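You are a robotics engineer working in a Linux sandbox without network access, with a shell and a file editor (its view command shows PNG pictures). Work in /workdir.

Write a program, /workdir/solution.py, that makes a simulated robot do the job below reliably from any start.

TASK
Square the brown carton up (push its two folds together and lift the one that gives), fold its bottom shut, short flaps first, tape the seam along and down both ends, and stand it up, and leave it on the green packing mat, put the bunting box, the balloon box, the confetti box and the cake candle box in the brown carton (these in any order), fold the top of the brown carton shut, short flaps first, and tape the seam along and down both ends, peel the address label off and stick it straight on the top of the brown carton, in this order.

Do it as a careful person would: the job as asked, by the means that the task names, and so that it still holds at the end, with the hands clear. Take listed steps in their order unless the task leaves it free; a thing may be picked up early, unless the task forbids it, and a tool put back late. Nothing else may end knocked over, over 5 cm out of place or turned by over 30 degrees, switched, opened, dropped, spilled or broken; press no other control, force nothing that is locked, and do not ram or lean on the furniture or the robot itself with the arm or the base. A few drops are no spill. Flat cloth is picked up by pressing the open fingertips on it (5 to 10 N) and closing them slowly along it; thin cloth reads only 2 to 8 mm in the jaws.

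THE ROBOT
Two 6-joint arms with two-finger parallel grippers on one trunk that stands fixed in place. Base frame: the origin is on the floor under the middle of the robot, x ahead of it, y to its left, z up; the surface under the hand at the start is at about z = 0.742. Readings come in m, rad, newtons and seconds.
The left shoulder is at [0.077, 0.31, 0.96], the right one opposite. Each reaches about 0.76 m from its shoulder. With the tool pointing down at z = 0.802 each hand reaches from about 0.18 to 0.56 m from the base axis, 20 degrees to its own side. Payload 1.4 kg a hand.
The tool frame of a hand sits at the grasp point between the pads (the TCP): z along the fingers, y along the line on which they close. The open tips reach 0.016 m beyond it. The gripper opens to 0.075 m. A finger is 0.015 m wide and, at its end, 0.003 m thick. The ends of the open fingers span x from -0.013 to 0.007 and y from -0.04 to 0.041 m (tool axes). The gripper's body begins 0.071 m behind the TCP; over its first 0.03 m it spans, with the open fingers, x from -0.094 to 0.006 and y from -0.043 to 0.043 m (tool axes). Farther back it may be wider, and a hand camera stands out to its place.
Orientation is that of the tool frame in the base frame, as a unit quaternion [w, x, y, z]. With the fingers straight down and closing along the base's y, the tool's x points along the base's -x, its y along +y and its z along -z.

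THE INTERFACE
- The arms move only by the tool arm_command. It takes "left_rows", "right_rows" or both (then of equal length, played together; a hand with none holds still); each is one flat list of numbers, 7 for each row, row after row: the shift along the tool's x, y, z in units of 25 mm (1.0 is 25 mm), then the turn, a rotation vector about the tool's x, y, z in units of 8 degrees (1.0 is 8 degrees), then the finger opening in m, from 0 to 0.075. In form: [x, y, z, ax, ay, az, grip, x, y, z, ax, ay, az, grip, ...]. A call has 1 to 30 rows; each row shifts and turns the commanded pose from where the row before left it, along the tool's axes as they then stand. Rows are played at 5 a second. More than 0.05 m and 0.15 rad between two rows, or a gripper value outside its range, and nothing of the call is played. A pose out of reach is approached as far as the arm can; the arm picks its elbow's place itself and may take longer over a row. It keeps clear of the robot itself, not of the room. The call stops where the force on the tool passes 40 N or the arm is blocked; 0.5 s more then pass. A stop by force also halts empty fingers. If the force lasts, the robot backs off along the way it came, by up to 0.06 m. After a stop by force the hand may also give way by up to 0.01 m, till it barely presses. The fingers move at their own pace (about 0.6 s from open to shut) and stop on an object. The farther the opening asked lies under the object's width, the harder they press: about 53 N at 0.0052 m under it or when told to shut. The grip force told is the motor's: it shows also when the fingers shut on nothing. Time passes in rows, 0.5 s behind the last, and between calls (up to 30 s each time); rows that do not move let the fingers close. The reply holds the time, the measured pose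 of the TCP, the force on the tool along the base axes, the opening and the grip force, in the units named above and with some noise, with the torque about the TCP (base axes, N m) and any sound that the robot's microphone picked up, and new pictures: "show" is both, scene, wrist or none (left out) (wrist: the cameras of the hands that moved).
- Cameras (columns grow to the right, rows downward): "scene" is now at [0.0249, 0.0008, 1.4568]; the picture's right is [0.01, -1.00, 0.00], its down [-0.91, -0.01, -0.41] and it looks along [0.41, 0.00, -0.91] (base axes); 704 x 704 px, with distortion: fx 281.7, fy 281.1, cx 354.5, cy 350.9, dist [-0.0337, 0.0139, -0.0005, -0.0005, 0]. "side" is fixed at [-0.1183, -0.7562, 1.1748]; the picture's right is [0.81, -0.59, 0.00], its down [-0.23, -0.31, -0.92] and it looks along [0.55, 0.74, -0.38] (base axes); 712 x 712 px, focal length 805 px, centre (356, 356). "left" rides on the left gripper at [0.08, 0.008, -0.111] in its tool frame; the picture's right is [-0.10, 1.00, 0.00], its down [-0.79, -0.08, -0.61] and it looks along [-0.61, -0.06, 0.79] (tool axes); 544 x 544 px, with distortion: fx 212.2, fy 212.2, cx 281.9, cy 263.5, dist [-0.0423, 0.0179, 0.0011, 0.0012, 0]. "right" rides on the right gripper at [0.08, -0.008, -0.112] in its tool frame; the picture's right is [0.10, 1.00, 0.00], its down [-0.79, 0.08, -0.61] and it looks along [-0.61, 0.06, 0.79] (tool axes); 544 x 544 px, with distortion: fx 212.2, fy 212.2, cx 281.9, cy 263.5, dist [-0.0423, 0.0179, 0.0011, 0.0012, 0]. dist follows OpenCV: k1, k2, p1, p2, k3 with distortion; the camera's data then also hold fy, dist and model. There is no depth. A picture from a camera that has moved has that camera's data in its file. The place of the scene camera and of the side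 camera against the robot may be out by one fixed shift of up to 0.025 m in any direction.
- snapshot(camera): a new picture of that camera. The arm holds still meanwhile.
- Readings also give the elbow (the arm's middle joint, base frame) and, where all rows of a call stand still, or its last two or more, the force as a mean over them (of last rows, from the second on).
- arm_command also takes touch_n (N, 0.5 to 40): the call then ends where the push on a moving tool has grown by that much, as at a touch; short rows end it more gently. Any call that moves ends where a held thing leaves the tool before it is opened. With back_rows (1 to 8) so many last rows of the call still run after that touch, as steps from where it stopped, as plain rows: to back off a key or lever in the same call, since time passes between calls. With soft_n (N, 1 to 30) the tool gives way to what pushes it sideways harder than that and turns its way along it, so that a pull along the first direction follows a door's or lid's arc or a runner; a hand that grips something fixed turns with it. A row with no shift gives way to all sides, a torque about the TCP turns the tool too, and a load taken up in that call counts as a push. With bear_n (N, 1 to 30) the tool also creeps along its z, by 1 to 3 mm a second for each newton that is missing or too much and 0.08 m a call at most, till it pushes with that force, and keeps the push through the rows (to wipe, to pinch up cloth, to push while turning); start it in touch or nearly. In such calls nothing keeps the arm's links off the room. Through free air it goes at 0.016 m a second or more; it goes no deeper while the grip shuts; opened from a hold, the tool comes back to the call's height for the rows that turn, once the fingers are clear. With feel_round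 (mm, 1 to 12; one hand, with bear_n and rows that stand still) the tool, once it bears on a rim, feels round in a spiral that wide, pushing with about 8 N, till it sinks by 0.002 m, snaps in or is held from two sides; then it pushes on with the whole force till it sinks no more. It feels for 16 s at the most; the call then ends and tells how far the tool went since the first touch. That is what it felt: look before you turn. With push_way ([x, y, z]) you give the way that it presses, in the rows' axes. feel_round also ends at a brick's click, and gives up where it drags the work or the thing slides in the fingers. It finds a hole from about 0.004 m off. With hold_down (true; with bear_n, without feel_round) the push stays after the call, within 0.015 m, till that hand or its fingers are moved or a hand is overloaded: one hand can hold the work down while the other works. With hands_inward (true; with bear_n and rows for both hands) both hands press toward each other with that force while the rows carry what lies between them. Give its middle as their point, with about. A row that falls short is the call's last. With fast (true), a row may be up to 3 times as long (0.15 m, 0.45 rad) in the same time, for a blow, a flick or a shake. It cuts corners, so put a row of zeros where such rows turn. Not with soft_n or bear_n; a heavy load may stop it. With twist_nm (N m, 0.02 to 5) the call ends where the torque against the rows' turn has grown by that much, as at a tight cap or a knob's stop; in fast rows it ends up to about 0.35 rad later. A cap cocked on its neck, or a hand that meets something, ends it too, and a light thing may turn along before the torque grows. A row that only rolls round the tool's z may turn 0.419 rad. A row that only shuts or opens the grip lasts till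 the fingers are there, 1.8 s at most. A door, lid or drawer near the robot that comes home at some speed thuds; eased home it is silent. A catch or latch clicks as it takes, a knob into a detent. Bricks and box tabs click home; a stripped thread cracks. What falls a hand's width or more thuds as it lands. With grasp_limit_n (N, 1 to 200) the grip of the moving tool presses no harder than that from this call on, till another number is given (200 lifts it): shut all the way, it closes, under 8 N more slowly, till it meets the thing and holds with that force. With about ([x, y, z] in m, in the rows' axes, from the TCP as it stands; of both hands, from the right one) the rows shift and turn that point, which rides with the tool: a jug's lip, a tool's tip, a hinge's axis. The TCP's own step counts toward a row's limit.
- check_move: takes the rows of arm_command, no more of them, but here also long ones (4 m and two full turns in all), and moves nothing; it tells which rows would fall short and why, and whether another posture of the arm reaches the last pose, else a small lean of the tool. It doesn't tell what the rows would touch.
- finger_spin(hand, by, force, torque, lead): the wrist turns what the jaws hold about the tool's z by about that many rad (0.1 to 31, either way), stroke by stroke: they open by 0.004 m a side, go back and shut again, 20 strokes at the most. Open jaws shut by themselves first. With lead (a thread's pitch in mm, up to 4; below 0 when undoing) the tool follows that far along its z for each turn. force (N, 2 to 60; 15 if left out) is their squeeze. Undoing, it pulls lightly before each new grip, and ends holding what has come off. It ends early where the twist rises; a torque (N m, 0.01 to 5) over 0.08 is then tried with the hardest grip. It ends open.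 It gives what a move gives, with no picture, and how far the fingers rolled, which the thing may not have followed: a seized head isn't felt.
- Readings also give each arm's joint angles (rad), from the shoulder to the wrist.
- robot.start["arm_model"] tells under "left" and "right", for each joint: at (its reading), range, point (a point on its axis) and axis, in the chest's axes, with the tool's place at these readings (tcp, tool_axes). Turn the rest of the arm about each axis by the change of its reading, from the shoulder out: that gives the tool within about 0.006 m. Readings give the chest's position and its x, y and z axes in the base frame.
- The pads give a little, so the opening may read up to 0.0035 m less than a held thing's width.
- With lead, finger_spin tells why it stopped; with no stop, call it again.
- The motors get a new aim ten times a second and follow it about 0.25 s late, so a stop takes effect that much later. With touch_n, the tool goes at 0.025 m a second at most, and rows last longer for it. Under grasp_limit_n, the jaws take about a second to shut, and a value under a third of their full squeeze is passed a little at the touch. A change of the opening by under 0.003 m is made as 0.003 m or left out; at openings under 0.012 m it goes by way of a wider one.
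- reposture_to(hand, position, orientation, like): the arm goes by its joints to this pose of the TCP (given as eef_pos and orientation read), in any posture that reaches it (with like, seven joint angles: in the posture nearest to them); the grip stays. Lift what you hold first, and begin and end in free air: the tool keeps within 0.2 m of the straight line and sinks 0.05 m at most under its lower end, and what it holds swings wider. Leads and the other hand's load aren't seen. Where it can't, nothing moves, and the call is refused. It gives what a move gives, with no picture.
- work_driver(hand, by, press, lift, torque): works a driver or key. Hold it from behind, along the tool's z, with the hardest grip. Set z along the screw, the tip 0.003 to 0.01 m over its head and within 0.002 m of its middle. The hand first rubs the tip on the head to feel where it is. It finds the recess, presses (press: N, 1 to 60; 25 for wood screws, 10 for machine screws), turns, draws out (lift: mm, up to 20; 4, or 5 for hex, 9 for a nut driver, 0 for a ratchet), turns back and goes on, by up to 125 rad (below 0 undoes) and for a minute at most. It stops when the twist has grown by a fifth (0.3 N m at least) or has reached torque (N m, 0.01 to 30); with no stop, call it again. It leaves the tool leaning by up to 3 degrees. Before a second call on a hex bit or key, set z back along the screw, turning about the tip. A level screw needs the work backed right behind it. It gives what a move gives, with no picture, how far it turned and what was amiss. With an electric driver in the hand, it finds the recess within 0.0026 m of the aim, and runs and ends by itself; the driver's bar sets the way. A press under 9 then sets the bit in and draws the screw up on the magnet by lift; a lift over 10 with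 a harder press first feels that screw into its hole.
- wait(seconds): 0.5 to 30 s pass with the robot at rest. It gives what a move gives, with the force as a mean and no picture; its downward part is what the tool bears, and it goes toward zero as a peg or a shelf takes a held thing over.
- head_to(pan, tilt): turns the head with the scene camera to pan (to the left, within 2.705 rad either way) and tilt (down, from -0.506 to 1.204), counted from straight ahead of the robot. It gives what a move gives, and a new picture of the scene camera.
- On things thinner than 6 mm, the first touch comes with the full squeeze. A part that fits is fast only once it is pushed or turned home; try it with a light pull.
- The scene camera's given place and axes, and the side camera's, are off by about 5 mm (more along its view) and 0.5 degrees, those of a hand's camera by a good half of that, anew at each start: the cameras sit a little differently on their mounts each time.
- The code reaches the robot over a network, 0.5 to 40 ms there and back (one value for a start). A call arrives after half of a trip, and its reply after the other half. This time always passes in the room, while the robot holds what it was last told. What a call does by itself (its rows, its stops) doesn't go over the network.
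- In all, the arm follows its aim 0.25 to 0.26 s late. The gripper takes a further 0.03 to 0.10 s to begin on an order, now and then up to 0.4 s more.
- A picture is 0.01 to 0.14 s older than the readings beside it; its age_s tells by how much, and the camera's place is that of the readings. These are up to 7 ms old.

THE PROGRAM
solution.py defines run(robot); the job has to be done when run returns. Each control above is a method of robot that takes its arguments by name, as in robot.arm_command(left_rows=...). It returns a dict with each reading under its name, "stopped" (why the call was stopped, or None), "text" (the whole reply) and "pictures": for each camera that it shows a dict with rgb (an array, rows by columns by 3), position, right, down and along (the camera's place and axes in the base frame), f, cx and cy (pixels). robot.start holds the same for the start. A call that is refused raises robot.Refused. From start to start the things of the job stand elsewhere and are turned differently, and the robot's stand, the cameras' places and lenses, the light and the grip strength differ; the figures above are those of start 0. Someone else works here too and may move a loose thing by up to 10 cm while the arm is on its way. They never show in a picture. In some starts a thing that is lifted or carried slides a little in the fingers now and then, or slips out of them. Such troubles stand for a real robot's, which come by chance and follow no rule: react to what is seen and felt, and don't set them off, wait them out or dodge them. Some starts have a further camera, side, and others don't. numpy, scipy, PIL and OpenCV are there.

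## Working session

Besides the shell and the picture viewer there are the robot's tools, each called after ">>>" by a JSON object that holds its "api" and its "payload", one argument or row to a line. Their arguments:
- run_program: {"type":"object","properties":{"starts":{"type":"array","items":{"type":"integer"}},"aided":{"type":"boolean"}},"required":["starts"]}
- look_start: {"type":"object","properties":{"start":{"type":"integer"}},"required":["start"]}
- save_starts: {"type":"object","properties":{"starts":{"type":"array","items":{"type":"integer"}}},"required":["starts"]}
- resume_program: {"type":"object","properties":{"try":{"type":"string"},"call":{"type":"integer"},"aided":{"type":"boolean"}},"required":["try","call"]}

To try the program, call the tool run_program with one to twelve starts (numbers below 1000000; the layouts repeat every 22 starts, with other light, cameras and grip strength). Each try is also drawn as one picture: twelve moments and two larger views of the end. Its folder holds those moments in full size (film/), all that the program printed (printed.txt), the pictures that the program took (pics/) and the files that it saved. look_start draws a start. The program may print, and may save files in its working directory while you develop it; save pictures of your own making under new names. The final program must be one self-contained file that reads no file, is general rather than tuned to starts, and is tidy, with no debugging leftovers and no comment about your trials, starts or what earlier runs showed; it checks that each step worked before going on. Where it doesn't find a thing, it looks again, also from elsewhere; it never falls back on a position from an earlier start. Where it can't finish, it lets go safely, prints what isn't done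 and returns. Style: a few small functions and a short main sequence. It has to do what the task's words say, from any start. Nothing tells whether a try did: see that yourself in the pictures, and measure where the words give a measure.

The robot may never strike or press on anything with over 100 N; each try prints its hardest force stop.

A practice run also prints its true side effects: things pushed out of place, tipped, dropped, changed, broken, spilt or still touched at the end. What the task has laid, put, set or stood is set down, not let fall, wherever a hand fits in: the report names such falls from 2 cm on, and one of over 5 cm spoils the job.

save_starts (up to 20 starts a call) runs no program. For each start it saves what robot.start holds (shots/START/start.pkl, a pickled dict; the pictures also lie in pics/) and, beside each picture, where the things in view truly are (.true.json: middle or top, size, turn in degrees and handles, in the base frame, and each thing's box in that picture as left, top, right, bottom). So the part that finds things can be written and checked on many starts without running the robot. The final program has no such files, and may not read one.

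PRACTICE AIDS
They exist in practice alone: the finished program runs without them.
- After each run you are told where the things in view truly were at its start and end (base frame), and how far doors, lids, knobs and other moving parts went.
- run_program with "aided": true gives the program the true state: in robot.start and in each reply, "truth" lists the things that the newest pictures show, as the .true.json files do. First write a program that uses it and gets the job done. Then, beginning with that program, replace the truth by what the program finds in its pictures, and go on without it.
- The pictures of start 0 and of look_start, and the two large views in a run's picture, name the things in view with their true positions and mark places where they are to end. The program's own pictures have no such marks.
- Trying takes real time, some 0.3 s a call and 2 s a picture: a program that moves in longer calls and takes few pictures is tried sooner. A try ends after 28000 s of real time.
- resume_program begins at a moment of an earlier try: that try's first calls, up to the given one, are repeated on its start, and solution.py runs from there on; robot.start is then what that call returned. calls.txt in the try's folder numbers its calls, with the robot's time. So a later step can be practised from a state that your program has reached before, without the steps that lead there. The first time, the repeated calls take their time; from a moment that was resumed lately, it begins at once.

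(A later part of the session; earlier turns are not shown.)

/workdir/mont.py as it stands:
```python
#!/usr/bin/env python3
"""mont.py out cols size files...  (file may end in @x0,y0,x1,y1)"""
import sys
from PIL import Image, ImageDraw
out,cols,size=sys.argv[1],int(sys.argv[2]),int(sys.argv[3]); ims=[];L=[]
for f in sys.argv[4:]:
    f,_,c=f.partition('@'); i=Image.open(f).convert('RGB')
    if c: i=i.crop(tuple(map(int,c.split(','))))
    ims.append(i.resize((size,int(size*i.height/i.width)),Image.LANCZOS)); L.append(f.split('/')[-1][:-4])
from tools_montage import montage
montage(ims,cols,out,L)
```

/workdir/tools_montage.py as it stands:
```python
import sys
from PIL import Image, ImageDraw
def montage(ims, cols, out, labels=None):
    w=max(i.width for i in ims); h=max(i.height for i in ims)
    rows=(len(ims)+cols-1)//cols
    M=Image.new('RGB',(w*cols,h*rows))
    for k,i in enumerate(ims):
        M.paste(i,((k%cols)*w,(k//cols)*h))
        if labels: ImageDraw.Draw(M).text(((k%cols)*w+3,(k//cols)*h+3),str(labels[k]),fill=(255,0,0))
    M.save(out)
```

```bash
cd /workdir; mkdir -p src; cat > src/a_geom.py <<'E'
import copy

import cv2
import numpy as np
from scipy.optimize import least_squares
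from scipy.spatial.transform import Rotation

DEG = np.pi / 180
SIDE = {"left": 1, "right": -1}
OPEN, TIP = 0.075, 0.016


class Failed(Exception):
    """A step that cannot be finished."""


# ---------------------------------------------------------------- geometry

def V(*a):
    return np.array(a, float)


X, Y, Z = np.eye(3)
DOWN = np.diag([-1.0, 1.0, -1.0])


def unit(v):
    return np.asarray(v, float) / np.linalg.norm(v)


def rot(v):
    return cv2.Rodrigues(np.asarray(v, float))[0]


def rotvec(R):
    return Rotation.from_matrix(R).as_rotvec()


def wrap(a, period=2 * np.pi):
    return (a + period / 2) % period - period / 2


def frame(z, x):
    """The tool axes with the fingers along z and the camera's side toward x."""
    z = unit(z)
    x = unit(x - z * (x @ z))
    return np.column_stack([x, np.cross(z, x), z])


def between(a, b, t):
    return a[0] + (b[0] - a[0]) * t, a[1] @ rot(rotvec(a[1].T @ b[1]) * t)


# ---------------------------------------------------------------- arm kinematics

LOW = V(-2.583, -1.536, 0.035, -1.536, 0.035, -2.059)
HIGH = V(2.583, 2.059, 3.054, 1.536, 3.107, 2.059)
UPPER, FORE = 0.264, np.hypot(0.245, 0.06)
CAMERA = V(0.08, 0, -0.111)


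def shoulder(side):
    return V(0.06, 0.3 * SIDE[side], 0.96)


def joints_for(side, p, R):
    """The six joint angles for a tool pose, and the room left to the nearest limit."""
    w = p - 0.1662 * R[:, 2] - 0.044 * R[:, 0] - shoulder(side)
    yaw = np.arctan2(w[1], w[0])
    A = rot(-yaw * Z) @ R
    swing, pitch = np.arcsin(np.clip(A[1, 2], -1, 1)), np.arctan2(-A[2, 2], A[0, 2])
    B = rot(-swing * Z) @ rot(-pitch * Y) @ A
    r, z = np.hypot(w[0], w[1]) - 0.02 - 0.074 * np.cos(pitch), w[2] + 0.074 * np.sin(pitch)
    d = np.hypot(r, z)
    lift = np.arctan2(r, z) - np.arccos(np.clip((UPPER**2 + d * d - FORE**2) / (2 * UPPER * d), -1, 1))
    fore = np.arctan2(UPPER * np.cos(lift) - z, r - UPPER * np.sin(lift)) + np.arctan2(0.06, 0.245)
    q = V(yaw, lift, fore - lift + np.pi / 2, pitch - fore, swing + np.pi / 2, np.arctan2(B[2, 1], B[1, 1]))
    return q, min((q - LOW).min(), (HIGH - q).min(), (0.511 - d) * 8)


def chain(side, q):
    """The tool's pose for six joint angles, with a point on each joint's axis and the axes."""
    links = [(Z, 0, 0.02 * X), (Y, 0, UPPER * Z), (Y, np.pi / 2, V(0.245, 0, 0.06)),
             (Y, 0, 0.074 * X), (Z, np.pi / 2, 0 * X), (X, 0, 0 * X)]
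    p, R, points, axes = shoulder(side), np.eye(3), [], []
    for angle, (axis, zero, link) in zip(q, links):
        points.append(p)
        axes.append(R @ axis)
        R = R @ rot(axis * (angle - zero))
        p = p + R @ link
    R = R @ rot(Y * np.pi / 2)
    return p + R @ V(0.044, 0, 0.1662), R, np.array(points), np.array(axes)


def error_terms(side, p, R):
    """How joint offsets, sag, the arm's seat and the camera's seat each shift and turn the tool."""
    _, _, P, A = chain(side, joints_for(side, p, R)[0])
    J = np.vstack([np.cross(A, p - P).T, A.T])
    masses = [((P[1] + P[2]) / 2, 1.0, 1), ((P[2] + P[3]) / 2, 0.9, 2), (P[4], 0.5, 3), (P[4] + R[:, 2] * 0.06, 0.8, 5)]
    load = [sum(np.cross(c - P[i], -9.8 * m * Z) @ A[i] for c, m, k in masses if k >= i) for i in range(6)]
    seat, lens = np.eye(6), np.kron(np.eye(2), R)
    seat[:3, 3:] = np.cross(np.eye(3), p - P[0]).T
    lens[:3, 3:] = np.cross(R.T, -R @ CAMERA).T
    return np.hstack([J, (J * load)[:, 1:5], seat, lens])


ERROR_MEAN = np.r_[np.zeros(6), 0.001, 0.0, 0.011, 0.007, np.zeros(12)]
ERROR_SPREAD = np.r_[0.015, 0.015, 0.02, 0.03, 0.03, 0.03, 0.001, 0.001, 0.004, 0.006,
                     0.012, 0.012, 0.004, 0.01, 0.01, 0.012, [0.002] * 3, [0.005] * 3]
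E
cat > src/b_cam.py <<'E'


# ---------------------------------------------------------------- cameras

class Camera:
    """One picture, its colours balanced on the table, with the place it was taken from."""

    def __init__(self, shot):
        self.rgb = shot["rgb"]
        self.p = np.array(shot["position"], float)
        self.R = Rotation.from_matrix(np.column_stack([shot["right"], shot["down"], shot["along"]])).as_matrix()
        self.f, self.c = V(shot["f"], shot.get("fy", shot["f"])), V(shot["cx"], shot["cy"])
        self.k = np.array(shot.get("dist", [0] * 5), float)
        some = self.rgb[::4, ::4].reshape(-1, 3).astype(np.float32)
        grey = some[(np.ptp(some, axis=1) < 0.33 * some.mean(1)) & (some.max(1) < 250)]
        white = np.median(grey[grey.mean(1) >= np.percentile(grey.mean(1), 70)], 0)
        self.image = self.rgb.astype(np.float32) / white

    def pixel(self, P):
        Q = (np.asarray(P, float) - self.p) @ self.R
        depth = np.maximum(Q[..., 2], 1e-3)
        x, y = np.clip(Q[..., 0] / depth, -3, 3), np.clip(Q[..., 1] / depth, -3, 3)
        k, r = self.k, x * x + y * y
        g = 1 + r * (k[0] + r * (k[1] + r * k[4]))
        return np.stack([x * g + 2 * k[2] * x * y + k[3] * (r + 2 * x * x),
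                         y * g + k[2] * (r + 2 * y * y) + 2 * k[3] * x * y], -1) * self.f + self.c

    def ray(self, uv):
        uv = np.asarray(uv, float)
        K = np.array([[self.f[0], 0, self.c[0]], [0, self.f[1], self.c[1]], [0, 0, 1]])
        xy = cv2.undistortPoints(uv.reshape(-1, 1, 2), K, self.k).reshape(uv.shape)
        return np.concatenate([xy, np.ones(xy.shape[:-1] + (1,))], -1) @ self.R.T

    def on_level(self, uv, z):
        d = self.ray(uv)
        return self.p + d * ((z - self.p[2]) / d[..., 2:])

    def moved(self, x, pivot):
        cam, R = copy.copy(self), rot(x[3:6])
        cam.R, cam.p = R @ self.R, pivot + R @ (self.p - pivot) + x[:3]
        return cam


def sample(image, uv):
    """The image's values at these pixels; nan outside it."""
    flat = uv.reshape(len(uv), -1, 2).astype(np.float32)
    out = cv2.remap(image, flat[..., 0], flat[..., 1], cv2.INTER_LINEAR, borderValue=(np.nan,) * 4)
    return out.reshape(uv.shape[:-1] + image.shape[2:])


# ---------------------------------------------------------------- the mat as a measuring grid

MAT = V(0.16, 0.22)


def mat_green(image):
    r, g, b = np.moveaxis(cv2.blur(image, (3, 3)), -1, 0)
    return (g > 1.2 * r) & (g > 0.98 * b) & (b > 0.92 * r) & (g > 0.14) & (g < 0.75)


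def mat_marks(step=0.0125):
    """Points on the mat's printed lines and on its rim, their normals, and which are on the rim."""
    xs, ys = np.arange(-0.1375, 0.14, step), np.arange(-0.1875, 0.19, step)
    marks = [(x, y, 0, 1, 0) for y in np.arange(-4, 5) * 0.05 for x in xs if abs(x % 0.05 - 0.025) > 0.006]
    marks += [(x, y, 1, 0, 0) for x in np.arange(-2.5, 3) * 0.05 for y in ys if abs(wrap(y, 0.05)) > 0.006]
    for s in (1, -1):
        marks += [(x, s * MAT[1], 0, s, 1) for x in np.arange(-0.15, 0.151, step)]
        marks += [(s * MAT[0], y, s, 0, 1) for y in np.arange(-0.2125, 0.213, step)]
    m = np.array(marks)
    return m[:, :2] @ [X, Y], m[:, 2:4] @ [X, Y], m[:, 4] > 0


def rough_mat_fit(cam, mat, pivot, green, spread):
    """The shift and turn of the camera that bring green inside the mat's rim and white outside it."""
    white = cv2.erode((cam.image.min(2) > 0.7).astype(np.uint8), np.ones((7, 7)))

    def rays(mask):
        d = cam.ray(np.argwhere(mask[::5, ::5] > 0)[:, ::-1] * 5.0) if mask[::5, ::5].any() else np.zeros((0, 3))
        d = d[d[:, 2] < -0.3]
        P = cam.p + d * ((mat[2] - cam.p[2]) / d[:, 2:]) - mat
        return d[(abs(P[:, :2]) < MAT + 0.08).all(1)]

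    inside, outside = rays(cv2.erode(green, np.ones((3, 3)))), rays(white)
    d, sign = np.vstack([inside, outside]), np.r_[np.ones(len(inside)), -np.ones(len(outside))]

    def misfit(x):
        p, e = cam.moved(x, pivot).p, d @ rot(x[3:]).T
        P = p + e * ((mat[2] - p[2]) / e[:, 2:]) - mat
        return np.r_[np.maximum(0, sign * (abs(P[:, :2]) - MAT).max(1) + 0.003) / 0.008, 2 * x / spread]

    return least_squares(misfit, np.zeros(6), loss="cauchy", x_scale=spread, max_nfev=25).x


def fit_to_mat(cam, mat, pivot, spread, rough=False):
    """The shift and turn about pivot that put the camera where the mat's lines say, with its covariance."""
    marks, normals, rim = mat_marks()
    green, light = mat_green(cam.image).astype(np.float32), np.ascontiguousarray(cam.image[..., 0])
    x = rough_mat_fit(cam, mat, pivot, green, spread) if rough else np.zeros(6)
    for reach in (0.018, 0.012, 0.007, 0.005):
        now, t, k = cam.moved(x, pivot), np.arange(-reach - 0.006, reach + 0.00601, 0.0005), 12
        uv = now.pixel(mat + marks[:, None] + normals[:, None] * t[:, None])
        lum, on = cv2.blur(sample(light, uv), (3, 1)), sample(green, uv) > 0.5
        before, after = lum[:, :-2 * k], lum[:, 2 * k:]
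        line = (lum[:, k:-k] - np.maximum(before, after)) * (on[:, :-2 * k] & on[:, 2 * k:])
        edge = (lum[:, k + 2:2 - k] - lum[:, k - 2:-k - 2]) * (on[:, :-2 * k] & (after > 0.6)) * 1.5
        score = cv2.blur(np.nan_to_num(np.where(rim[:, None], edge, line)), (3, 1))
        best = score.argmax(1)
        i = np.flatnonzero((score.max(1) > 0.06) & (best > 0) & (best < score.shape[1] - 1)
                           & ((mat + marks - now.p) @ now.R[:, 2] > 0.04))
        if len(i) < 30:
            return None
        a, b, c = (score[i, best[i] + n] for n in (-1, 0, 1))
        found = t[best[i] + k] + 0.00025 * (a - c) / np.minimum(a - 2 * b + c, -1e-6)
        d = (mat + marks[i] + normals[i] * found[:, None] - now.p) @ now.R
        weight = np.minimum(np.linalg.norm(uv[i, -1] - uv[i, 0], axis=1) / np.ptp(t), 1200) / (100 * reach)

        def misfit(x):
            there = cam.moved(x, pivot)
            e = d @ there.R.T
            P = there.p + e * ((mat[2] - there.p[2]) / e[:, 2:]) - mat
            return np.r_[((P - marks[i]) * normals[i]).sum(1) * weight, x / spread]

        fit = least_squares(misfit, x, loss="cauchy", x_scale=spread)
        x = fit.x
    return (x, np.linalg.inv(fit.jac.T @ fit.jac)) if np.median(abs(fit.fun[:-6])) < 0.8 else None
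E
cat > src/c_move.py <<'E'


# ---------------------------------------------------------------- moving

class Hand:
    """One arm: its last commanded pose, and what is known of how its readings differ from the truth."""

    def __init__(self, side, reply):
        self.side, self.s = side, SIDE[side]
        self.read(reply)
        self.aim, self.grip = self.reading, OPEN
        self.error, self.doubt = ERROR_MEAN.copy(), np.diag(ERROR_SPREAD**2)

    def read(self, reply):
        w, x, y, z = reply[self.side + "_orientation"]
        self.reading = np.array(reply[self.side + "_eef_pos"]), Rotation.from_quat([x, y, z, w]).as_matrix()
        self.force = np.array(reply.get(self.side + "_mean force", reply[self.side + "_contact_force"]))
        self.opening = reply[self.side + "_opening"]

    def offset(self, pose, terms=16):
        return error_terms(self.side, *pose)[:, :terms] @ self.error[:terms]

    def to_true(self, pose):
        e = self.offset(pose)
        return pose[0] + e[:3], rot(e[3:]) @ pose[1]

    def to_reading(self, pose):
        guess = pose
        for _ in range(2):
            e = self.offset(guess)
            guess = pose[0] - e[:3], rot(-e[3:]) @ pose[1]
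        return guess

    def learn(self, H, seen, noise):
        gain = self.doubt @ H.T @ np.linalg.inv(H @ self.doubt @ H.T + noise)
        self.error = self.error + gain @ (seen - H @ self.error)
        self.doubt = self.doubt - gain @ H @ self.doubt

    def room(self, pose):
        return joints_for(self.side, *self.to_reading(pose))[1]

    @property
    def pose(self):
        return self.to_true(self.reading)

    @property
    def goal(self):
        return self.to_true(self.aim)


class Rig:
    """The robot, with absolute moves in the frame in which the head camera sees the mat."""

    def __init__(self, robot):
        self.robot, self.reply = robot, robot.start
        self.left, self.right = self.hands = [Hand(side, robot.start) for side in SIDE]
        self.mat = None

    def call(self, name, **args):
        self.reply = getattr(self.robot, name)(**args)
        for hand in self.hands:
            if hand.side + "_eef_pos" in self.reply:
                hand.read(self.reply)
        return self.reply

    def play(self, tracks, **options):
        """Play one (pose as read, opening) a row for each hand; tell whether something stopped it."""
        length = max(len(track) for track in tracks.values())
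        tracks = {hand: track + track[-1:] * (length - len(track)) for hand, track in tracks.items()}
        for first in range(0, length, 30):
            parts, args = {hand: track[first:first + 30] for hand, track in tracks.items()}, {}
            for hand, part in parts.items():
                (p, R), rows = hand.aim, []
                for (p1, R1), grip in part:
                    rows += [*(R.T @ (p1 - p) / 0.025), *(rotvec(R.T @ R1) / (8 * DEG)), grip]
                    p, R = p1, R1
                args[hand.side + "_rows"] = [float(v) for v in rows]
            stopped = self.call("arm_command", **args, **options)["stopped"]
            for hand, part in parts.items():
                if stopped:
                    poses = [hand.aim] + [pose for pose, _ in part]
                    fine = [between(a, b, t) for a, b in zip(poses, poses[1:]) for t in np.linspace(0, 1, 11)]
                    hand.aim = min(fine, key=lambda pose: gap(pose, hand.reading))
                else:
                    hand.aim = part[-1][0]
                hand.grip = part[-1][1]
            if stopped:
                return stopped
        return None

    def move(self, paths, speed=0.2, turn=0.7, rest=0, **options):
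        """Lead each hand through its waypoints (position, axes[, opening]), in step with the other."""
        legs = max(len(path) for path in paths.values())
        tracks = {hand: [] for hand in paths}
        last = {hand: (hand.aim, hand.grip) for hand in paths}
        for leg in range(legs):
            ends = {hand: (hand.to_reading(path[leg][:2]), path[leg][2] if len(path[leg]) > 2 else last[hand][1])
                    if leg < len(path) else last[hand] for hand, path in paths.items()}
            rows = max(rows_needed(last[hand][0], ends[hand][0], speed, turn) for hand in paths)
            for hand in paths:
                tracks[hand] += [(between(last[hand][0], ends[hand][0], (n + 1) / rows), ends[hand][1])
                                 for n in range(rows)]
            last = ends
        for hand, track in tracks.items():
            if min(joints_for(hand.side, *pose)[1] for pose, _ in track) < 0:
                raise Failed(f"a move of the {hand.side} hand is out of reach")
            track += track[-1:] * rest
        return self.play(tracks, **options)

    def swing(self, goals, **options):
        """Bring each hand to its pose by turning all joints evenly."""
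        tracks = {}
        for hand, goal in goals.items():
            end = hand.to_reading(goal[:2])
            (q0, _), (q1, room) = joints_for(hand.side, *hand.aim), joints_for(hand.side, *end)
            if room < 0:
                raise Failed(f"a pose of the {hand.side} hand is out of reach")
            poses = [chain(hand.side, q0 + (q1 - q0) * t)[:2] for t in np.linspace(0, 1, 13)]
            rows = int(np.ceil(12 * max(max(np.linalg.norm(b[0] - a[0]) / 0.044, np.linalg.norm(rotvec(a[1].T @ b[1])) / 0.14)
                                        for a, b in zip(poses, poses[1:])) + 1e-6))
            grip = goal[2] if len(goal) > 2 else hand.grip
            tracks[hand] = [(chain(hand.side, q0 + (q1 - q0) * (n + 1) / rows)[:2], grip) for n in range(rows)]
        return self.play(tracks, **options)

    def grip(self, hand, opening, **options):
        self.play({hand: [(hand.aim, opening)] * 2}, **options)
        return hand.opening

    def look(self, hand):
        """A picture of the hand's camera, placed by the mat where that shows; the arm's errors are learnt from it."""
        raw, pivot = Camera(self.call("snapshot", camera=hand.side)["pictures"][hand.side]), hand.reading[0]
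        H = error_terms(hand.side, *hand.reading)
        slack = np.r_[[0.0008] * 3, [0.3 * DEG] * 3]
        spread = np.sqrt(np.diag(H @ hand.doubt @ H.T) + slack**2)
        known = H @ hand.error
        cam = raw.moved(known, pivot)
        fit = fit_to_mat(cam, self.mat, pivot + known[:3], 3 * spread, rough=spread[3:].max() > DEG)
        if fit is None or (abs(fit[0]) > 5 * spread).any():
            return cam
        hand.learn(H, known + fit[0], fit[1] + np.diag(slack**2))
        return cam.moved(fit[0], pivot + known[:3])


def gap(a, b):
    return np.linalg.norm(a[0] - b[0]) + 0.1 * np.linalg.norm(a[1] - b[1])


def rows_needed(a, b, speed, turn):
    return int(max(1, np.ceil(np.linalg.norm(b[0] - a[0]) / (0.2 * speed) - 0.02),
                   np.ceil(np.linalg.norm(rotvec(a[1].T @ b[1])) / (0.2 * turn) - 0.02)))


def parked(hand):
    return V(0.2, 0.5 * hand.s, 0.99), rot(hand.s * 0.5 * Z) @ DOWN


def calibrate(rig):
    """Show each hand's camera the mat from several postures."""
    views = [(-0.07, 0.17, 0.17, -10, 25, 0), (-0.09, 0.10, 0.14, -75, 25, 20), (-0.12, 0.03, 0.13, -20, 5, -25),
             (-0.11, 0.14, 0.14, 50, 25, 25), (-0.02, 0.20, 0.15, -70, 20, -25), (-0.08, 0.12, 0.2, -30, 40, 0)]
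    for hand in rig.hands:
        for x, y, z, yaw, pitch, roll in views:
            R = rot(hand.s * yaw * DEG * Z) @ rot(-pitch * DEG * Y) @ rot(hand.s * roll * DEG * X) @ DOWN
            p = rig.mat + V(x, hand.s * y, z)
            while hand.room((p, R)) < 0.1 and p[0] > 0.25:
                p = p - 0.02 * X
            if hand.room((p, R)) > 0.05:
                rig.swing({hand: (p, R)})
                rig.look(hand)
        rig.swing({hand: parked(hand)})
E
cat > src/z_dev.py <<'E'


# ================================================================ dev harness
import pickle, os, sys, json, traceback, time
np.set_printoptions(precision=3, suppress=True, linewidth=170)
LOG = open('log.txt', 'w')
def say(*a):
    print(*a, file=LOG); LOG.flush()
class Counted:
    def __init__(s, robot, n=0): s.r = robot; s.n = n; s.start = robot.start; s.truth = {}; s.note(robot.start)
    def note(s, r):
        s.now = {t['name']: t for t in r.get('truth', [])}
        s.truth.update(s.now)
    def __getattr__(s, name):
        f = getattr(s.r, name)
        def g(**k):
            r = f(**k); s.n += 1; s.note(r)
            if r.get('stopped'): say('   [%d] stop:' % s.n, str(r['stopped'])[:150])
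            for line in r.get('text', '').split('\n'):
                if not line.startswith(('left_', 'right_', 'clock', 'chest', 'head', 'left joints', 'right joints', 'stopped in', 'stops so')) and line: say('   [%d] text:' % s.n, line[:200])
            return r
        return g
def checkpoint(rig, name, **state):
    robot, reply = rig.robot, rig.reply; rig.robot = rig.reply = None
    pickle.dump(dict(n=robot.n, truth=robot.truth, rig={k: v for k, v in rig.__dict__.items() if k not in ('left', 'right', 'hands')}, hands=[h.__dict__ for h in rig.hands], state=state), open(f'cp_{name}.pkl', 'wb'))
    rig.robot, rig.reply = robot, reply; say('== checkpoint', name, 'call', robot.n)
def restore(robot, path):
    d = pickle.load(open(path, 'rb')); c = Counted(robot, d['n']); c.truth = {**d['truth'], **c.truth}
    rig = Rig.__new__(Rig); rig.__dict__.update(d['rig']); rig.robot, rig.reply = c, robot.start
    rig.hands = [Hand.__new__(Hand) for _ in range(2)]
    for h, s in zip(rig.hands, d['hands']): h.__dict__.update(s)
    rig.left, rig.right = rig.hands
    return rig, d['state']
def tell(rig, tag='', cams=('side',), names=None):
    T = {}
    for c in cams:
        rig.call('snapshot', camera=c); T.update(rig.robot.now)
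    out = []
    for n, t in T.items():
        if 'now' in t: out.append(n[13:].replace(' flap', '').replace('bottom', 'B').replace('top', 'T') + '=%.0f' % t['now'])
        elif n in (names or ('brown carton',)): out.append('%s %s y%s t%s' % (n, t['centre'], t['yaw'], t['tilt']))
    say('[%d]' % rig.robot.n, tag, 'L', rig.left.pose[0], rig.left.force.round(0), 'R', rig.right.pose[0], rig.right.force.round(0), '\n      ', ', '.join(sorted(out)))
    return T
def run(robot):
    try: experiment(robot)
    except Exception: say(traceback.format_exc()); print('EXC')
E
cat > build.sh <<'E'
#!/bin/bash
cd /workdir; cat src/[a-y]_*.py src/z_dev.py $1 > solution.py; python3 -m py_compile solution.py
E
chmod +x build.sh
cat > e1.py <<'E'
def experiment(robot):
    rig=Rig(Counted(robot)); L,R=rig.hands; T=rig.robot.truth
    rig.mat=np.array(T['green packing mat']['top'])
    rig.swing({L:parked(L),R:parked(R)})
    calibrate(rig)
    for h in rig.hands: say((h.error*1000).round(0))
    checkpoint(rig,'cal')
    c=T['brown carton']; C=V(*c['centre'][:2],0.742); a=c['yaw']*DEG; u=V(np.cos(a),np.sin(a),0); v=np.cross(Z,u)
    def tip(p,Rm,g=0.0): return (p-Rm[:,2]*TIP,Rm,g)
    RL=frame(-Z*np.cos(0.6)+u*np.sin(0.6),-v); RR=frame(-Z*np.cos(0.8)-u*np.sin(0.8),-v)
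    lf=C-0.108*u; hinge=C+0.105*u; rf=C+0.258*u
    rig.swing({L:tip(lf-0.02*u+0.08*Z,RL),R:tip(rf+0.02*u+0.08*Z,RR)})
    rig.move({L:[tip(lf-0.02*u+0.012*Z,RL)],R:[tip(rf+0.02*u+0.012*Z,RR)]},speed=0.1)
    for h in rig.hands:
        p,Rm=h.goal; rig.move({h:[(p-0.02*Z,Rm)]},speed=0.01,touch_n=3); say('touch',h.pose[0]+h.pose[1][:,2]*TIP,h.force)
    zl,zr=[(h.pose[0]+h.pose[1][:,2]*TIP)[2]-0.742+0.0005 for h in rig.hands]
    rig.move({L:[tip(lf-0.002*u+zl*Z,RL)],R:[tip(rf+0.002*u+zr*Z,RR)]},speed=0.03)
    tell(rig,'at folds')
    for d in (0.004,0.008,0.012):
        rig.move({R:[tip(rf-d*u+zr*Z,RR)]},speed=0.03,rest=2); tell(rig,'push %.3f'%d)
    for th in (8,20,35,50,70,90):
        t=th*DEG; rig.move({R:[tip(hinge+0.138*(u*np.cos(t)+Z*np.sin(t))+0.004*(u*np.sin(t)),RR)]},speed=0.06,rest=2); tell(rig,'arc %d'%th)
    checkpoint(rig,'sq')
    rig.move({R:[tip(hinge+0.138*Z+0.13*u,RR)]},speed=0.05,rest=2); tell(rig,'released')
    rig.call('wait',seconds=10); tell(rig,'later',('side','scene'))
E
./build.sh e1.py
```

```text
(no output)
```

>>> {"api": "run_program", "payload": {
  "starts": [7],
  "aided": true
}}

```text
start 7: the program ran to its end; ended at 76 s after 54 calls; force stops 0; side effects: none; picture: runs/006_start7/film.png
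truly, at the start (base frame, m): brown carton middle [0.454, 0.11, 0.744], turned -88.0 degrees; green packing mat top [0.435, 0.05, 0.742], turned -90.0 degrees; bunting box middle [0.458, 0.515, 0.755], turned 44.0 degrees; brown carton inside top [0.41, 0.109, 0.82], turned -88.0 degrees; balloon box middle [0.323, -0.36, 0.758], turned -169.0 degrees; confetti box middle [0.325, -0.263, 0.757], turned -109.0 degrees; cake candle box middle [0.379, 0.318, 0.751], turned 25.0 degrees; address label middle [0.562, 0.345, 0.816], turned -98.0 degrees; brown carton back bottom flap middle [0.37, -0.042, 0.753], turned to 0.0 degrees (shut 90.0, open 0.0); brown carton left bottom flap middle [0.369, 0.138, 0.75], turned to 0.0 degrees (shut 90.0, open 0.0); brown carton right bottom flap middle [0.374, -0.072, 0.746], turned to -0.0 degrees (shut 90.0, open 0.0); brown carton front bottom flap middle [0.366, 0.107, 0.744], turned to 0.0 degrees (shut 90.0, open 0.0); brown carton left wall middle [0.454, 0.14, 0.75], turned to 2.0 degrees (shut 90.0, open 0.0); brown carton back wall middle [0.459, -0.04, 0.753], turned to 178.0 degrees (shut 90.0, open 0.0); brown carton left top flap middle [0.539, 0.142, 0.75], turned to 0.0 degrees (shut 90.0, open 0.0); label feeder middle [0.588, 0.341, 0.777], turned -98.0 degrees
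truly, at the end (base frame, m): brown carton middle [0.453, 0.154, 0.744], turned -89.0 degrees; green packing mat top [0.435, 0.05, 0.742], turned -90.0 degrees; bunting box middle [0.458, 0.515, 0.755], turned 44.0 degrees; brown carton inside top [0.408, 0.153, 0.821], turned -89.0 degrees; balloon box middle [0.323, -0.36, 0.758], turned -169.0 degrees; confetti box middle [0.325, -0.263, 0.757], turned -109.0 degrees; cake candle box middle [0.379, 0.318, 0.751], turned 25.0 degrees; address label middle [0.562, 0.345, 0.816], turned -98.0 degrees; brown carton left wall middle [0.452, 0.184, 0.75], turned to 2.0 degrees (shut 90.0, open 0.0); brown carton left bottom flap middle [0.367, 0.182, 0.75], turned to 0.2 degrees (shut 90.0, open 0.0); brown carton left top flap middle [0.537, 0.186, 0.75], turned to 0.2 degrees (shut 90.0, open 0.0); brown carton front bottom flap middle [0.364, 0.152, 0.744], turned to -0.0 degrees (shut 90.0, open 0.0); brown carton front top flap middle [0.542, 0.156, 0.744], turned to -0.0 degrees (shut 90.0, open 0.0); brown carton right wall middle [0.457, -0.027, 0.746], turned to 2.0 degrees (shut 90.0, open 0.0); label feeder middle [0.588, 0.341, 0.777], turned -98.0 degrees; brown carton back wall middle [0.456, 0.004, 0.753], turned to 178.0 degrees (shut 90.0, open 0.0)
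truly, parts that move: brown carton back bottom flap turns from 90 (shut) to 0 (open) degrees: 0 at the start, 0 to 0.3 on the way, 0.3 at the end; brown carton left bottom flap turns from 90 (shut) to 0 (open) degrees: 0 at the start, 0 to 0.2 on the way, 0.2 at the end; brown carton right bottom flap turns from 90 (shut) to 0 (open) degrees: -0 at the start, -0 to -0 on the way, -0 at the end; brown carton front bottom flap turns from 90 (shut) to 0 (open) degrees: 0 at the start, 0 to 0 on the way, -0 at the end; brown carton left wall turns from 90 (shut) to 0 (open) degrees: 2 at the start, 2 to 2 on the way, 2 at the end; brown carton back wall turns from 90 (shut) to 0 (open) degrees: 178 at the start, 178 to 178 on the way, 178 at the end; brown carton left top flap turns from 90 (shut) to 0 (open) degrees: 0 at the start, 0 to 0.2 on the way, 0.2 at the end; brown carton front top flap turns from 90 (shut) to 0 (open) degrees: 0 at the start, 0 to 0 on the way, -0 at the end
```

```bash
cd /workdir; cat runs/006*/log.txt; tail -3 runs/006*/calls.txt; ls runs/006*/pics/*side.png | tr '\n' ' '
```

```text
   [3] text: taken
   [5] text: taken
   [7] text: taken
   [9] text: taken
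   [11] text: taken
   [13] text: taken
   [16] text: taken
   [18] text: taken
   [20] text: taken
   [22] text: taken
   [24] text: taken
[  3.  -9.   8. -40.  -8.  18.   1.  -0.   9.   8.  -8.  -2.   1.   4.  -9.   2.  -1.   0.   1.  -1.   0.   0.]
[ -6.  -0.   4.  -5.  39.  17.   1.   0.  12.   9.   1.  -3.   1.  -7. -12.  -4.   1.  -0.  -3.   0.  -3.   1.]
== checkpoint cal call 25
   [28] stop: stopped in row 3 (left hand): the force on the tool changed by as much as was asked; the commanded pose now lies on the row's line, as far along as th
touch [0.45  0.234 0.775] [-1.3  0.6  1.5]
   [29] stop: stopped in row 9 (right hand): the force on the tool changed by as much as was asked; the commanded pose now lies on the row's line, as far along as t
touch [ 0.464 -0.168  0.744] [-0.5 -0.5  0.4]
   [31] text: taken
[31] at folds L [0.45  0.229 0.809] [-1. -1. -0.] R [ 0.463 -0.164  0.755] [ 2. -3.  2.] 
       back B=0, back T=0, back wall=178, brown carton [0.454, 0.11, 0.744] y-88.0 t0, front B=0, left B=0, left T=0, left wall=2, right B=-0
   [33] text: taken
[33] push 0.004 L [0.45  0.228 0.809] [ 1.  0. -0.] R [ 0.463 -0.157  0.755] [ 2. -2.  1.] 
       back B=0, back T=0, back wall=178, brown carton [0.454, 0.11, 0.744] y-88.0 t0, front B=0, left B=0, left T=0, left wall=2, right B=-0
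   [35] text: taken
[35] push 0.008 L [0.45  0.228 0.809] [ 1.  0. -0.] R [ 0.463 -0.153  0.755] [-1. -1.  0.] 
       back B=0, back T=0, back wall=178, brown carton [0.454, 0.112, 0.744] y-88.0 t0, front B=0, left B=0, left T=0, left wall=2, right B=-0
   [37] text: taken
[37] push 0.012 L [0.45  0.228 0.809] [ 1.  0. -0.] R [ 0.463 -0.15   0.755] [ 1. -4.  3.] 
       back B=0, back T=0, back wall=178, brown carton [0.454, 0.115, 0.744] y-88.0 t0, front B=0, left B=0, left T=0, left wall=2, right B=-0
   [39] text: taken
[39] arc 8 L [0.45  0.228 0.809] [ 1.  0. -0.] R [ 0.463 -0.145  0.77 ] [ 2. -0. -2.] 
       back B=0, back T=0, back wall=178, brown carton [0.455, 0.12, 0.748] y-88.0 t2, front B=0, left B=0, left T=0, left wall=2, right B=-0
   [41] text: taken
[41] arc 20 L [0.45  0.228 0.809] [ 1.  0. -0.] R [ 0.462 -0.138  0.799] [ 2. -1. -1.] 
       back B=0, back T=0, back wall=178, brown carton [0.454, 0.125, 0.756] y-89.0 t7, front B=0, front T=0, left B=0, left T=0, left wall=2
   [43] text: taken
[43] arc 35 L [0.45  0.228 0.809] [ 1.  0. -1.] R [ 0.461 -0.123  0.829] [ 0. -0. -1.] 
       back B=0, back T=0, back wall=178, brown carton [0.454, 0.137, 0.765] y-89.0 t12, front B=-0, front T=0, left B=0, left T=0, left wall=2
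   [45] text: taken
[45] arc 50 L [0.45  0.228 0.809] [ 0.  0. -0.] R [ 0.459 -0.098  0.854] [ 1. -0. -1.] 
       back T=0, back wall=178, brown carton [0.453, 0.154, 0.744] y-89.0 t0, front B=-0, front T=-0, left B=0, left T=0, left wall=2, right B=-0
   [47] text: taken
[47] arc 70 L [0.45  0.228 0.809] [ 0.  0. -1.] R [ 0.458 -0.056  0.881] [-0.  0. -0.] 
       back T=0, back wall=178, brown carton [0.453, 0.154, 0.744] y-89.0 t0, front B=-0, front T=-0, left B=0, left T=0, left wall=2, right B=-0
   [49] text: taken
[49] arc 90 L [0.45  0.228 0.809] [ 1.  0. -0.] R [ 0.457 -0.01   0.892] [-2. -0. -0.] 
       back B=0, back T=0, back wall=178, brown carton [0.453, 0.154, 0.744] y-89.0 t0, front B=-0, front T=-0, left B=0, left T=0, left wall=2
== checkpoint sq call 49
   [51] text: taken
[51] released L [0.45  0.228 0.81 ] [ 0.  0. -0.] R [ 0.463 -0.135  0.891] [-2. -0.  0.] 
       back wall=178, brown carton [0.453, 0.154, 0.744] y-89.0 t0, front B=-0, front T=-0, left B=0, left T=0, left wall=2, right B=-0
   [53] text: taken
   [54] text: taken
[54] later L [0.45  0.228 0.81 ] [ 0.  0. -0.] R [ 0.463 -0.135  0.891] [-1.  0.  0.] 
       back wall=178, brown carton [0.453, 0.154, 0.744] y-89.0 t0, front B=-0, front T=-0, left B=0, left T=0, left wall=2, right B=-0
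52 76.1 s wait
53 76.1 s snapshot
54 76.2 s snapshot
runs/006_start7/pics/000_side.png runs/006_start7/pics/038_side.png runs/006_start7/pics/040_side.png runs/006_start7/pics/043_side.png runs/006_start7/pics/045_side.png runs/006_start7/pics/047_side.png runs/006_start7/pics/049_side.png runs/006_start7/pics/052_side.png runs/006_start7/pics/054_side.png runs/006_start7/pics/056_side.png runs/006_start7/pics/059_side.png runs/006_start7/pics/061_side.png runs/006_start7/pics/064_side.png 
```

```bash
cd /workdir; sed -i "s/'stopped in', 'stops so'))/'stopped in', 'stops so', 'taken'))/" src/z_dev.py
cat > e1.py <<'E'
def experiment(robot):
    rig,_=restore(robot,'/workdir/runs/006_start7/cp_cal.pkl'); L,R=rig.hands; T=rig.robot.truth
    c=T['brown carton']; C=V(*c['centre'][:2],0.742); a=c['yaw']*DEG; u=V(np.cos(a),np.sin(a),0); v=np.cross(Z,u)
    def tip(p,Rm,g=0.0): return (p-Rm[:,2]*TIP,Rm,g)
    RL=frame(-Z*np.cos(0.6)+u*np.sin(0.6),-v); RR=frame(-Z*np.cos(0.8)-u*np.sin(0.8),-v)
    lf=C-0.108*u; hinge=C+0.105*u; rf=C+0.258*u
    rig.swing({L:tip(lf-0.02*u+0.08*Z,RL),R:tip(rf+0.02*u+0.08*Z,RR)})
    zl=zr=0.002
    rig.move({L:[tip(lf-0.02*u+zl*Z,RL)],R:[tip(rf+0.02*u+zr*Z,RR)]},speed=0.1)
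    rig.move({L:[tip(lf-0.002*u+zl*Z,RL)],R:[tip(rf+0.002*u+zr*Z,RR)]},speed=0.03)
    tell(rig,'at folds')
    for d in (0.008,0.012):
        rig.move({R:[tip(rf-d*u+zr*Z,RR)]},speed=0.03,rest=2); tell(rig,'push %.3f'%d)
    for th in (8,20,35,50,70,90):
        t=th*DEG; rig.move({R:[tip(hinge+0.138*(u*np.cos(t)+Z*np.sin(t))+0.004*(u*np.sin(t)),RR)]},speed=0.06,rest=2); tell(rig,'arc %d'%th)
    checkpoint(rig,'sq')
    rig.move({R:[tip(hinge+0.138*Z+0.13*u,RR)]},speed=0.05,rest=2); tell(rig,'released')
    rig.call('wait',seconds=10); tell(rig,'later',('side','scene'))
E
./build.sh e1.py
cat > last.sh <<'E'
#!/bin/bash
# last.sh: print the newest run's log and make a montage of its side pictures
cd /workdir; d=$(ls -d runs/*/ | tail -1); echo $d; cat $d/log.txt | cut -c1-330
cam=${1:-side}; cols=${2:-4}; size=${3:-400}; crop=${4:+@$4}
./mont.py v/m1.png $cols $size $(ls $d/pics/*_$cam.png | grep -v /000_ | tail -${5:-16} | sed "s/$/$crop/")
E
chmod +x last.sh
```

```text
(no output)
```

>>> {"api": "resume_program", "payload": {
  "try": "006_start7",
  "call": 25,
  "aided": true
}}

```text
start 7: the program ran to its end; ended at 73 s after 25 calls; force stops 1, the hardest at 50 N; side effects: post label feed is still touched; picture: runs/007_start7/film.png
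truly, at the start (base frame, m): brown carton middle [0.454, 0.11, 0.744], turned -88.0 degrees; green packing mat top [0.435, 0.05, 0.742], turned -90.0 degrees; bunting box middle [0.458, 0.515, 0.755], turned 44.0 degrees; brown carton inside top [0.41, 0.109, 0.82], turned -88.0 degrees; balloon box middle [0.323, -0.36, 0.758], turned -169.0 degrees; confetti box middle [0.325, -0.263, 0.757], turned -109.0 degrees; cake candle box middle [0.379, 0.318, 0.751], turned 25.0 degrees; address label middle [0.562, 0.345, 0.816], turned -98.0 degrees; brown carton back bottom flap middle [0.37, -0.042, 0.753], turned to 0.0 degrees (shut 90.0, open 0.0); brown carton left bottom flap middle [0.369, 0.138, 0.75], turned to 0.0 degrees (shut 90.0, open 0.0); brown carton right bottom flap middle [0.374, -0.072, 0.746], turned to -0.0 degrees (shut 90.0, open 0.0); brown carton front bottom flap middle [0.366, 0.107, 0.744], turned to 0.0 degrees (shut 90.0, open 0.0); brown carton left wall middle [0.454, 0.14, 0.75], turned to 2.0 degrees (shut 90.0, open 0.0); brown carton back wall middle [0.459, -0.04, 0.753], turned to 178.0 degrees (shut 90.0, open 0.0); brown carton left top flap middle [0.539, 0.142, 0.75], turned to 0.0 degrees (shut 90.0, open 0.0); label feeder middle [0.588, 0.341, 0.777], turned -98.0 degrees
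truly, at the end (base frame, m): brown carton middle [0.454, 0.14, 0.744], turned -89.0 degrees; green packing mat top [0.435, 0.05, 0.742], turned -90.0 degrees; bunting box middle [0.458, 0.515, 0.755], turned 44.0 degrees; brown carton inside top [0.409, 0.138, 0.821], turned -89.0 degrees; balloon box middle [0.323, -0.36, 0.758], turned -169.0 degrees; confetti box middle [0.325, -0.263, 0.757], turned -109.0 degrees; cake candle box middle [0.379, 0.318, 0.751], turned 25.0 degrees; address label middle [0.562, 0.345, 0.816], turned -98.0 degrees; brown carton left wall middle [0.453, 0.17, 0.75], turned to 2.0 degrees (shut 90.0, open 0.0); brown carton left bottom flap middle [0.368, 0.168, 0.75], turned to 0.1 degrees (shut 90.0, open 0.0); brown carton left top flap middle [0.538, 0.172, 0.75], turned to 0.1 degrees (shut 90.0, open 0.0); brown carton front bottom flap middle [0.365, 0.137, 0.744], turned to -0.0 degrees (shut 90.0, open 0.0); brown carton front top flap middle [0.542, 0.142, 0.744], turned to -0.0 degrees (shut 90.0, open 0.0); brown carton right wall middle [0.458, -0.041, 0.746], turned to 2.0 degrees (shut 90.0, open 0.0); label feeder middle [0.588, 0.341, 0.777], turned -98.0 degrees; brown carton back wall middle [0.457, -0.01, 0.753], turned to 178.0 degrees (shut 90.0, open 0.0)
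truly, parts that move: brown carton back bottom flap turns from 90 (shut) to 0 (open) degrees: 0 at the start, 0 to 0.3 on the way, 0.3 at the end; brown carton left bottom flap turns from 90 (shut) to 0 (open) degrees: 0 at the start, 0 to 0.1 on the way, 0.1 at the end; brown carton right bottom flap turns from 90 (shut) to 0 (open) degrees: -0 at the start, -0 to -0 on the way, 0 at the end; brown carton front bottom flap turns from 90 (shut) to 0 (open) degrees: 0 at the start, 0 to 0 on the way, -0 at the end; brown carton left wall turns from 90 (shut) to 0 (open) degrees: 2 at the start, 2 to 2 on the way, 2 at the end; brown carton back wall turns from 90 (shut) to 0 (open) degrees: 178 at the start, 178 to 178 on the way, 178 at the end; brown carton left top flap turns from 90 (shut) to 0 (open) degrees: 0 at the start, 0 to 0.1 on the way, 0.1 at the end; brown carton front top flap turns from 90 (shut) to 0 (open) degrees: 0 at the start, 0 to 0 on the way, -0 at the end
```

```bash
cd /workdir; ./last.sh
```

```text
runs/007_start7/
   [27] stop: stopped in row 4 (left hand): the arm was blocked (hand on something outside); the commanded pose is now the measured one
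   [28] stop: stopped in row 6 (left hand): the force on the tool passed its limit at 50 N (the readings are from after the stop); the commanded pose is now the mea
[29] at folds L [0.449 0.239 0.789] [-4.  2. 12.] R [ 0.463 -0.168  0.755] [-1. -0. -0.] 
       back B=0, back T=0, back wall=178, brown carton [0.454, 0.11, 0.744] y-88.0 t0, front B=0, left B=0, left T=0, left wall=2, right B=-0
[31] push 0.008 L [0.449 0.239 0.79 ] [-5.  3. 12.] R [ 0.463 -0.154  0.755] [ 2. -3.  2.] 
       back B=0, back T=0, back wall=178, brown carton [0.455, 0.11, 0.744] y-88.0 t0, front B=0, left B=0, left T=0, left wall=2, right B=-0
[33] push 0.012 L [0.449 0.239 0.79 ] [-5.  3. 12.] R [ 0.463 -0.151  0.755] [ 2. -5.  3.] 
       back B=0, back T=0, back wall=178, brown carton [0.455, 0.114, 0.744] y-89.0 t0, front B=0, left B=0, left T=0, left wall=2, right B=-0
[35] arc 8 L [0.449 0.239 0.79 ] [-5.  3. 13.] R [ 0.463 -0.144  0.769] [ 1. -0. -1.] 
       back B=0, back T=0, back wall=178, brown carton [0.454, 0.12, 0.747] y-89.0 t2, front B=0, left B=0, left T=0, left wall=2, right B=-0
[37] arc 20 L [0.449 0.239 0.79 ] [-5.  3. 12.] R [ 0.463 -0.139  0.797] [ 1. -0. -1.] 
       back B=0, back T=0, back wall=178, brown carton [0.454, 0.124, 0.755] y-89.0 t6, front B=0, front T=0, left B=0, left T=0, left wall=2
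[39] arc 35 L [0.449 0.239 0.79 ] [-5.  3. 13.] R [ 0.461 -0.123  0.829] [ 0. -1. -1.] 
       back B=0, back T=0, back wall=178, brown carton [0.454, 0.137, 0.765] y-89.0 t11, front B=-0, front T=0, left B=0, left T=0, left wall=2
[41] arc 50 L [0.449 0.239 0.79 ] [-5.  3. 13.] R [ 0.46  -0.098  0.858] [ 1. -0. -1.] 
       back T=0, back wall=178, brown carton [0.454, 0.14, 0.744] y-89.0 t0, front B=-0, front T=-0, left B=0, left T=0, left wall=2, right B=0
[43] arc 70 L [0.449 0.239 0.79 ] [-4.  3. 13.] R [ 0.457 -0.057  0.881] [ 0. -0. -1.] 
       back B=0, back wall=178, brown carton [0.454, 0.14, 0.744] y-89.0 t0, front B=-0, front T=-0, left B=0, left T=0, left wall=2, right B=0
[45] arc 90 L [0.449 0.239 0.79 ] [-4.  3. 13.] R [ 0.456 -0.01   0.891] [-2. -1.  0.] 
       back B=0, back T=0, back wall=178, brown carton [0.454, 0.14, 0.744] y-89.0 t0, front B=-0, front T=-0, left B=0, left T=0, left wall=2
== checkpoint sq call 45
[47] released L [0.449 0.239 0.79 ] [-4.  3. 13.] R [ 0.462 -0.137  0.89 ] [-1.  0.  0.] 
       back wall=178, brown carton [0.454, 0.14, 0.744] y-89.0 t0, front B=-0, front T=-0, left B=0, left T=0, left wall=2, right B=0
[50] later L [0.449 0.239 0.79 ] [-4.  3. 13.] R [ 0.462 -0.137  0.89 ] [-1.  0.  0.] 
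       back wall=178, brown carton [0.454, 0.14, 0.744] y-89.0 t0, front B=-0, front T=-0, left B=0, left T=0, left wall=2, right B=0
```

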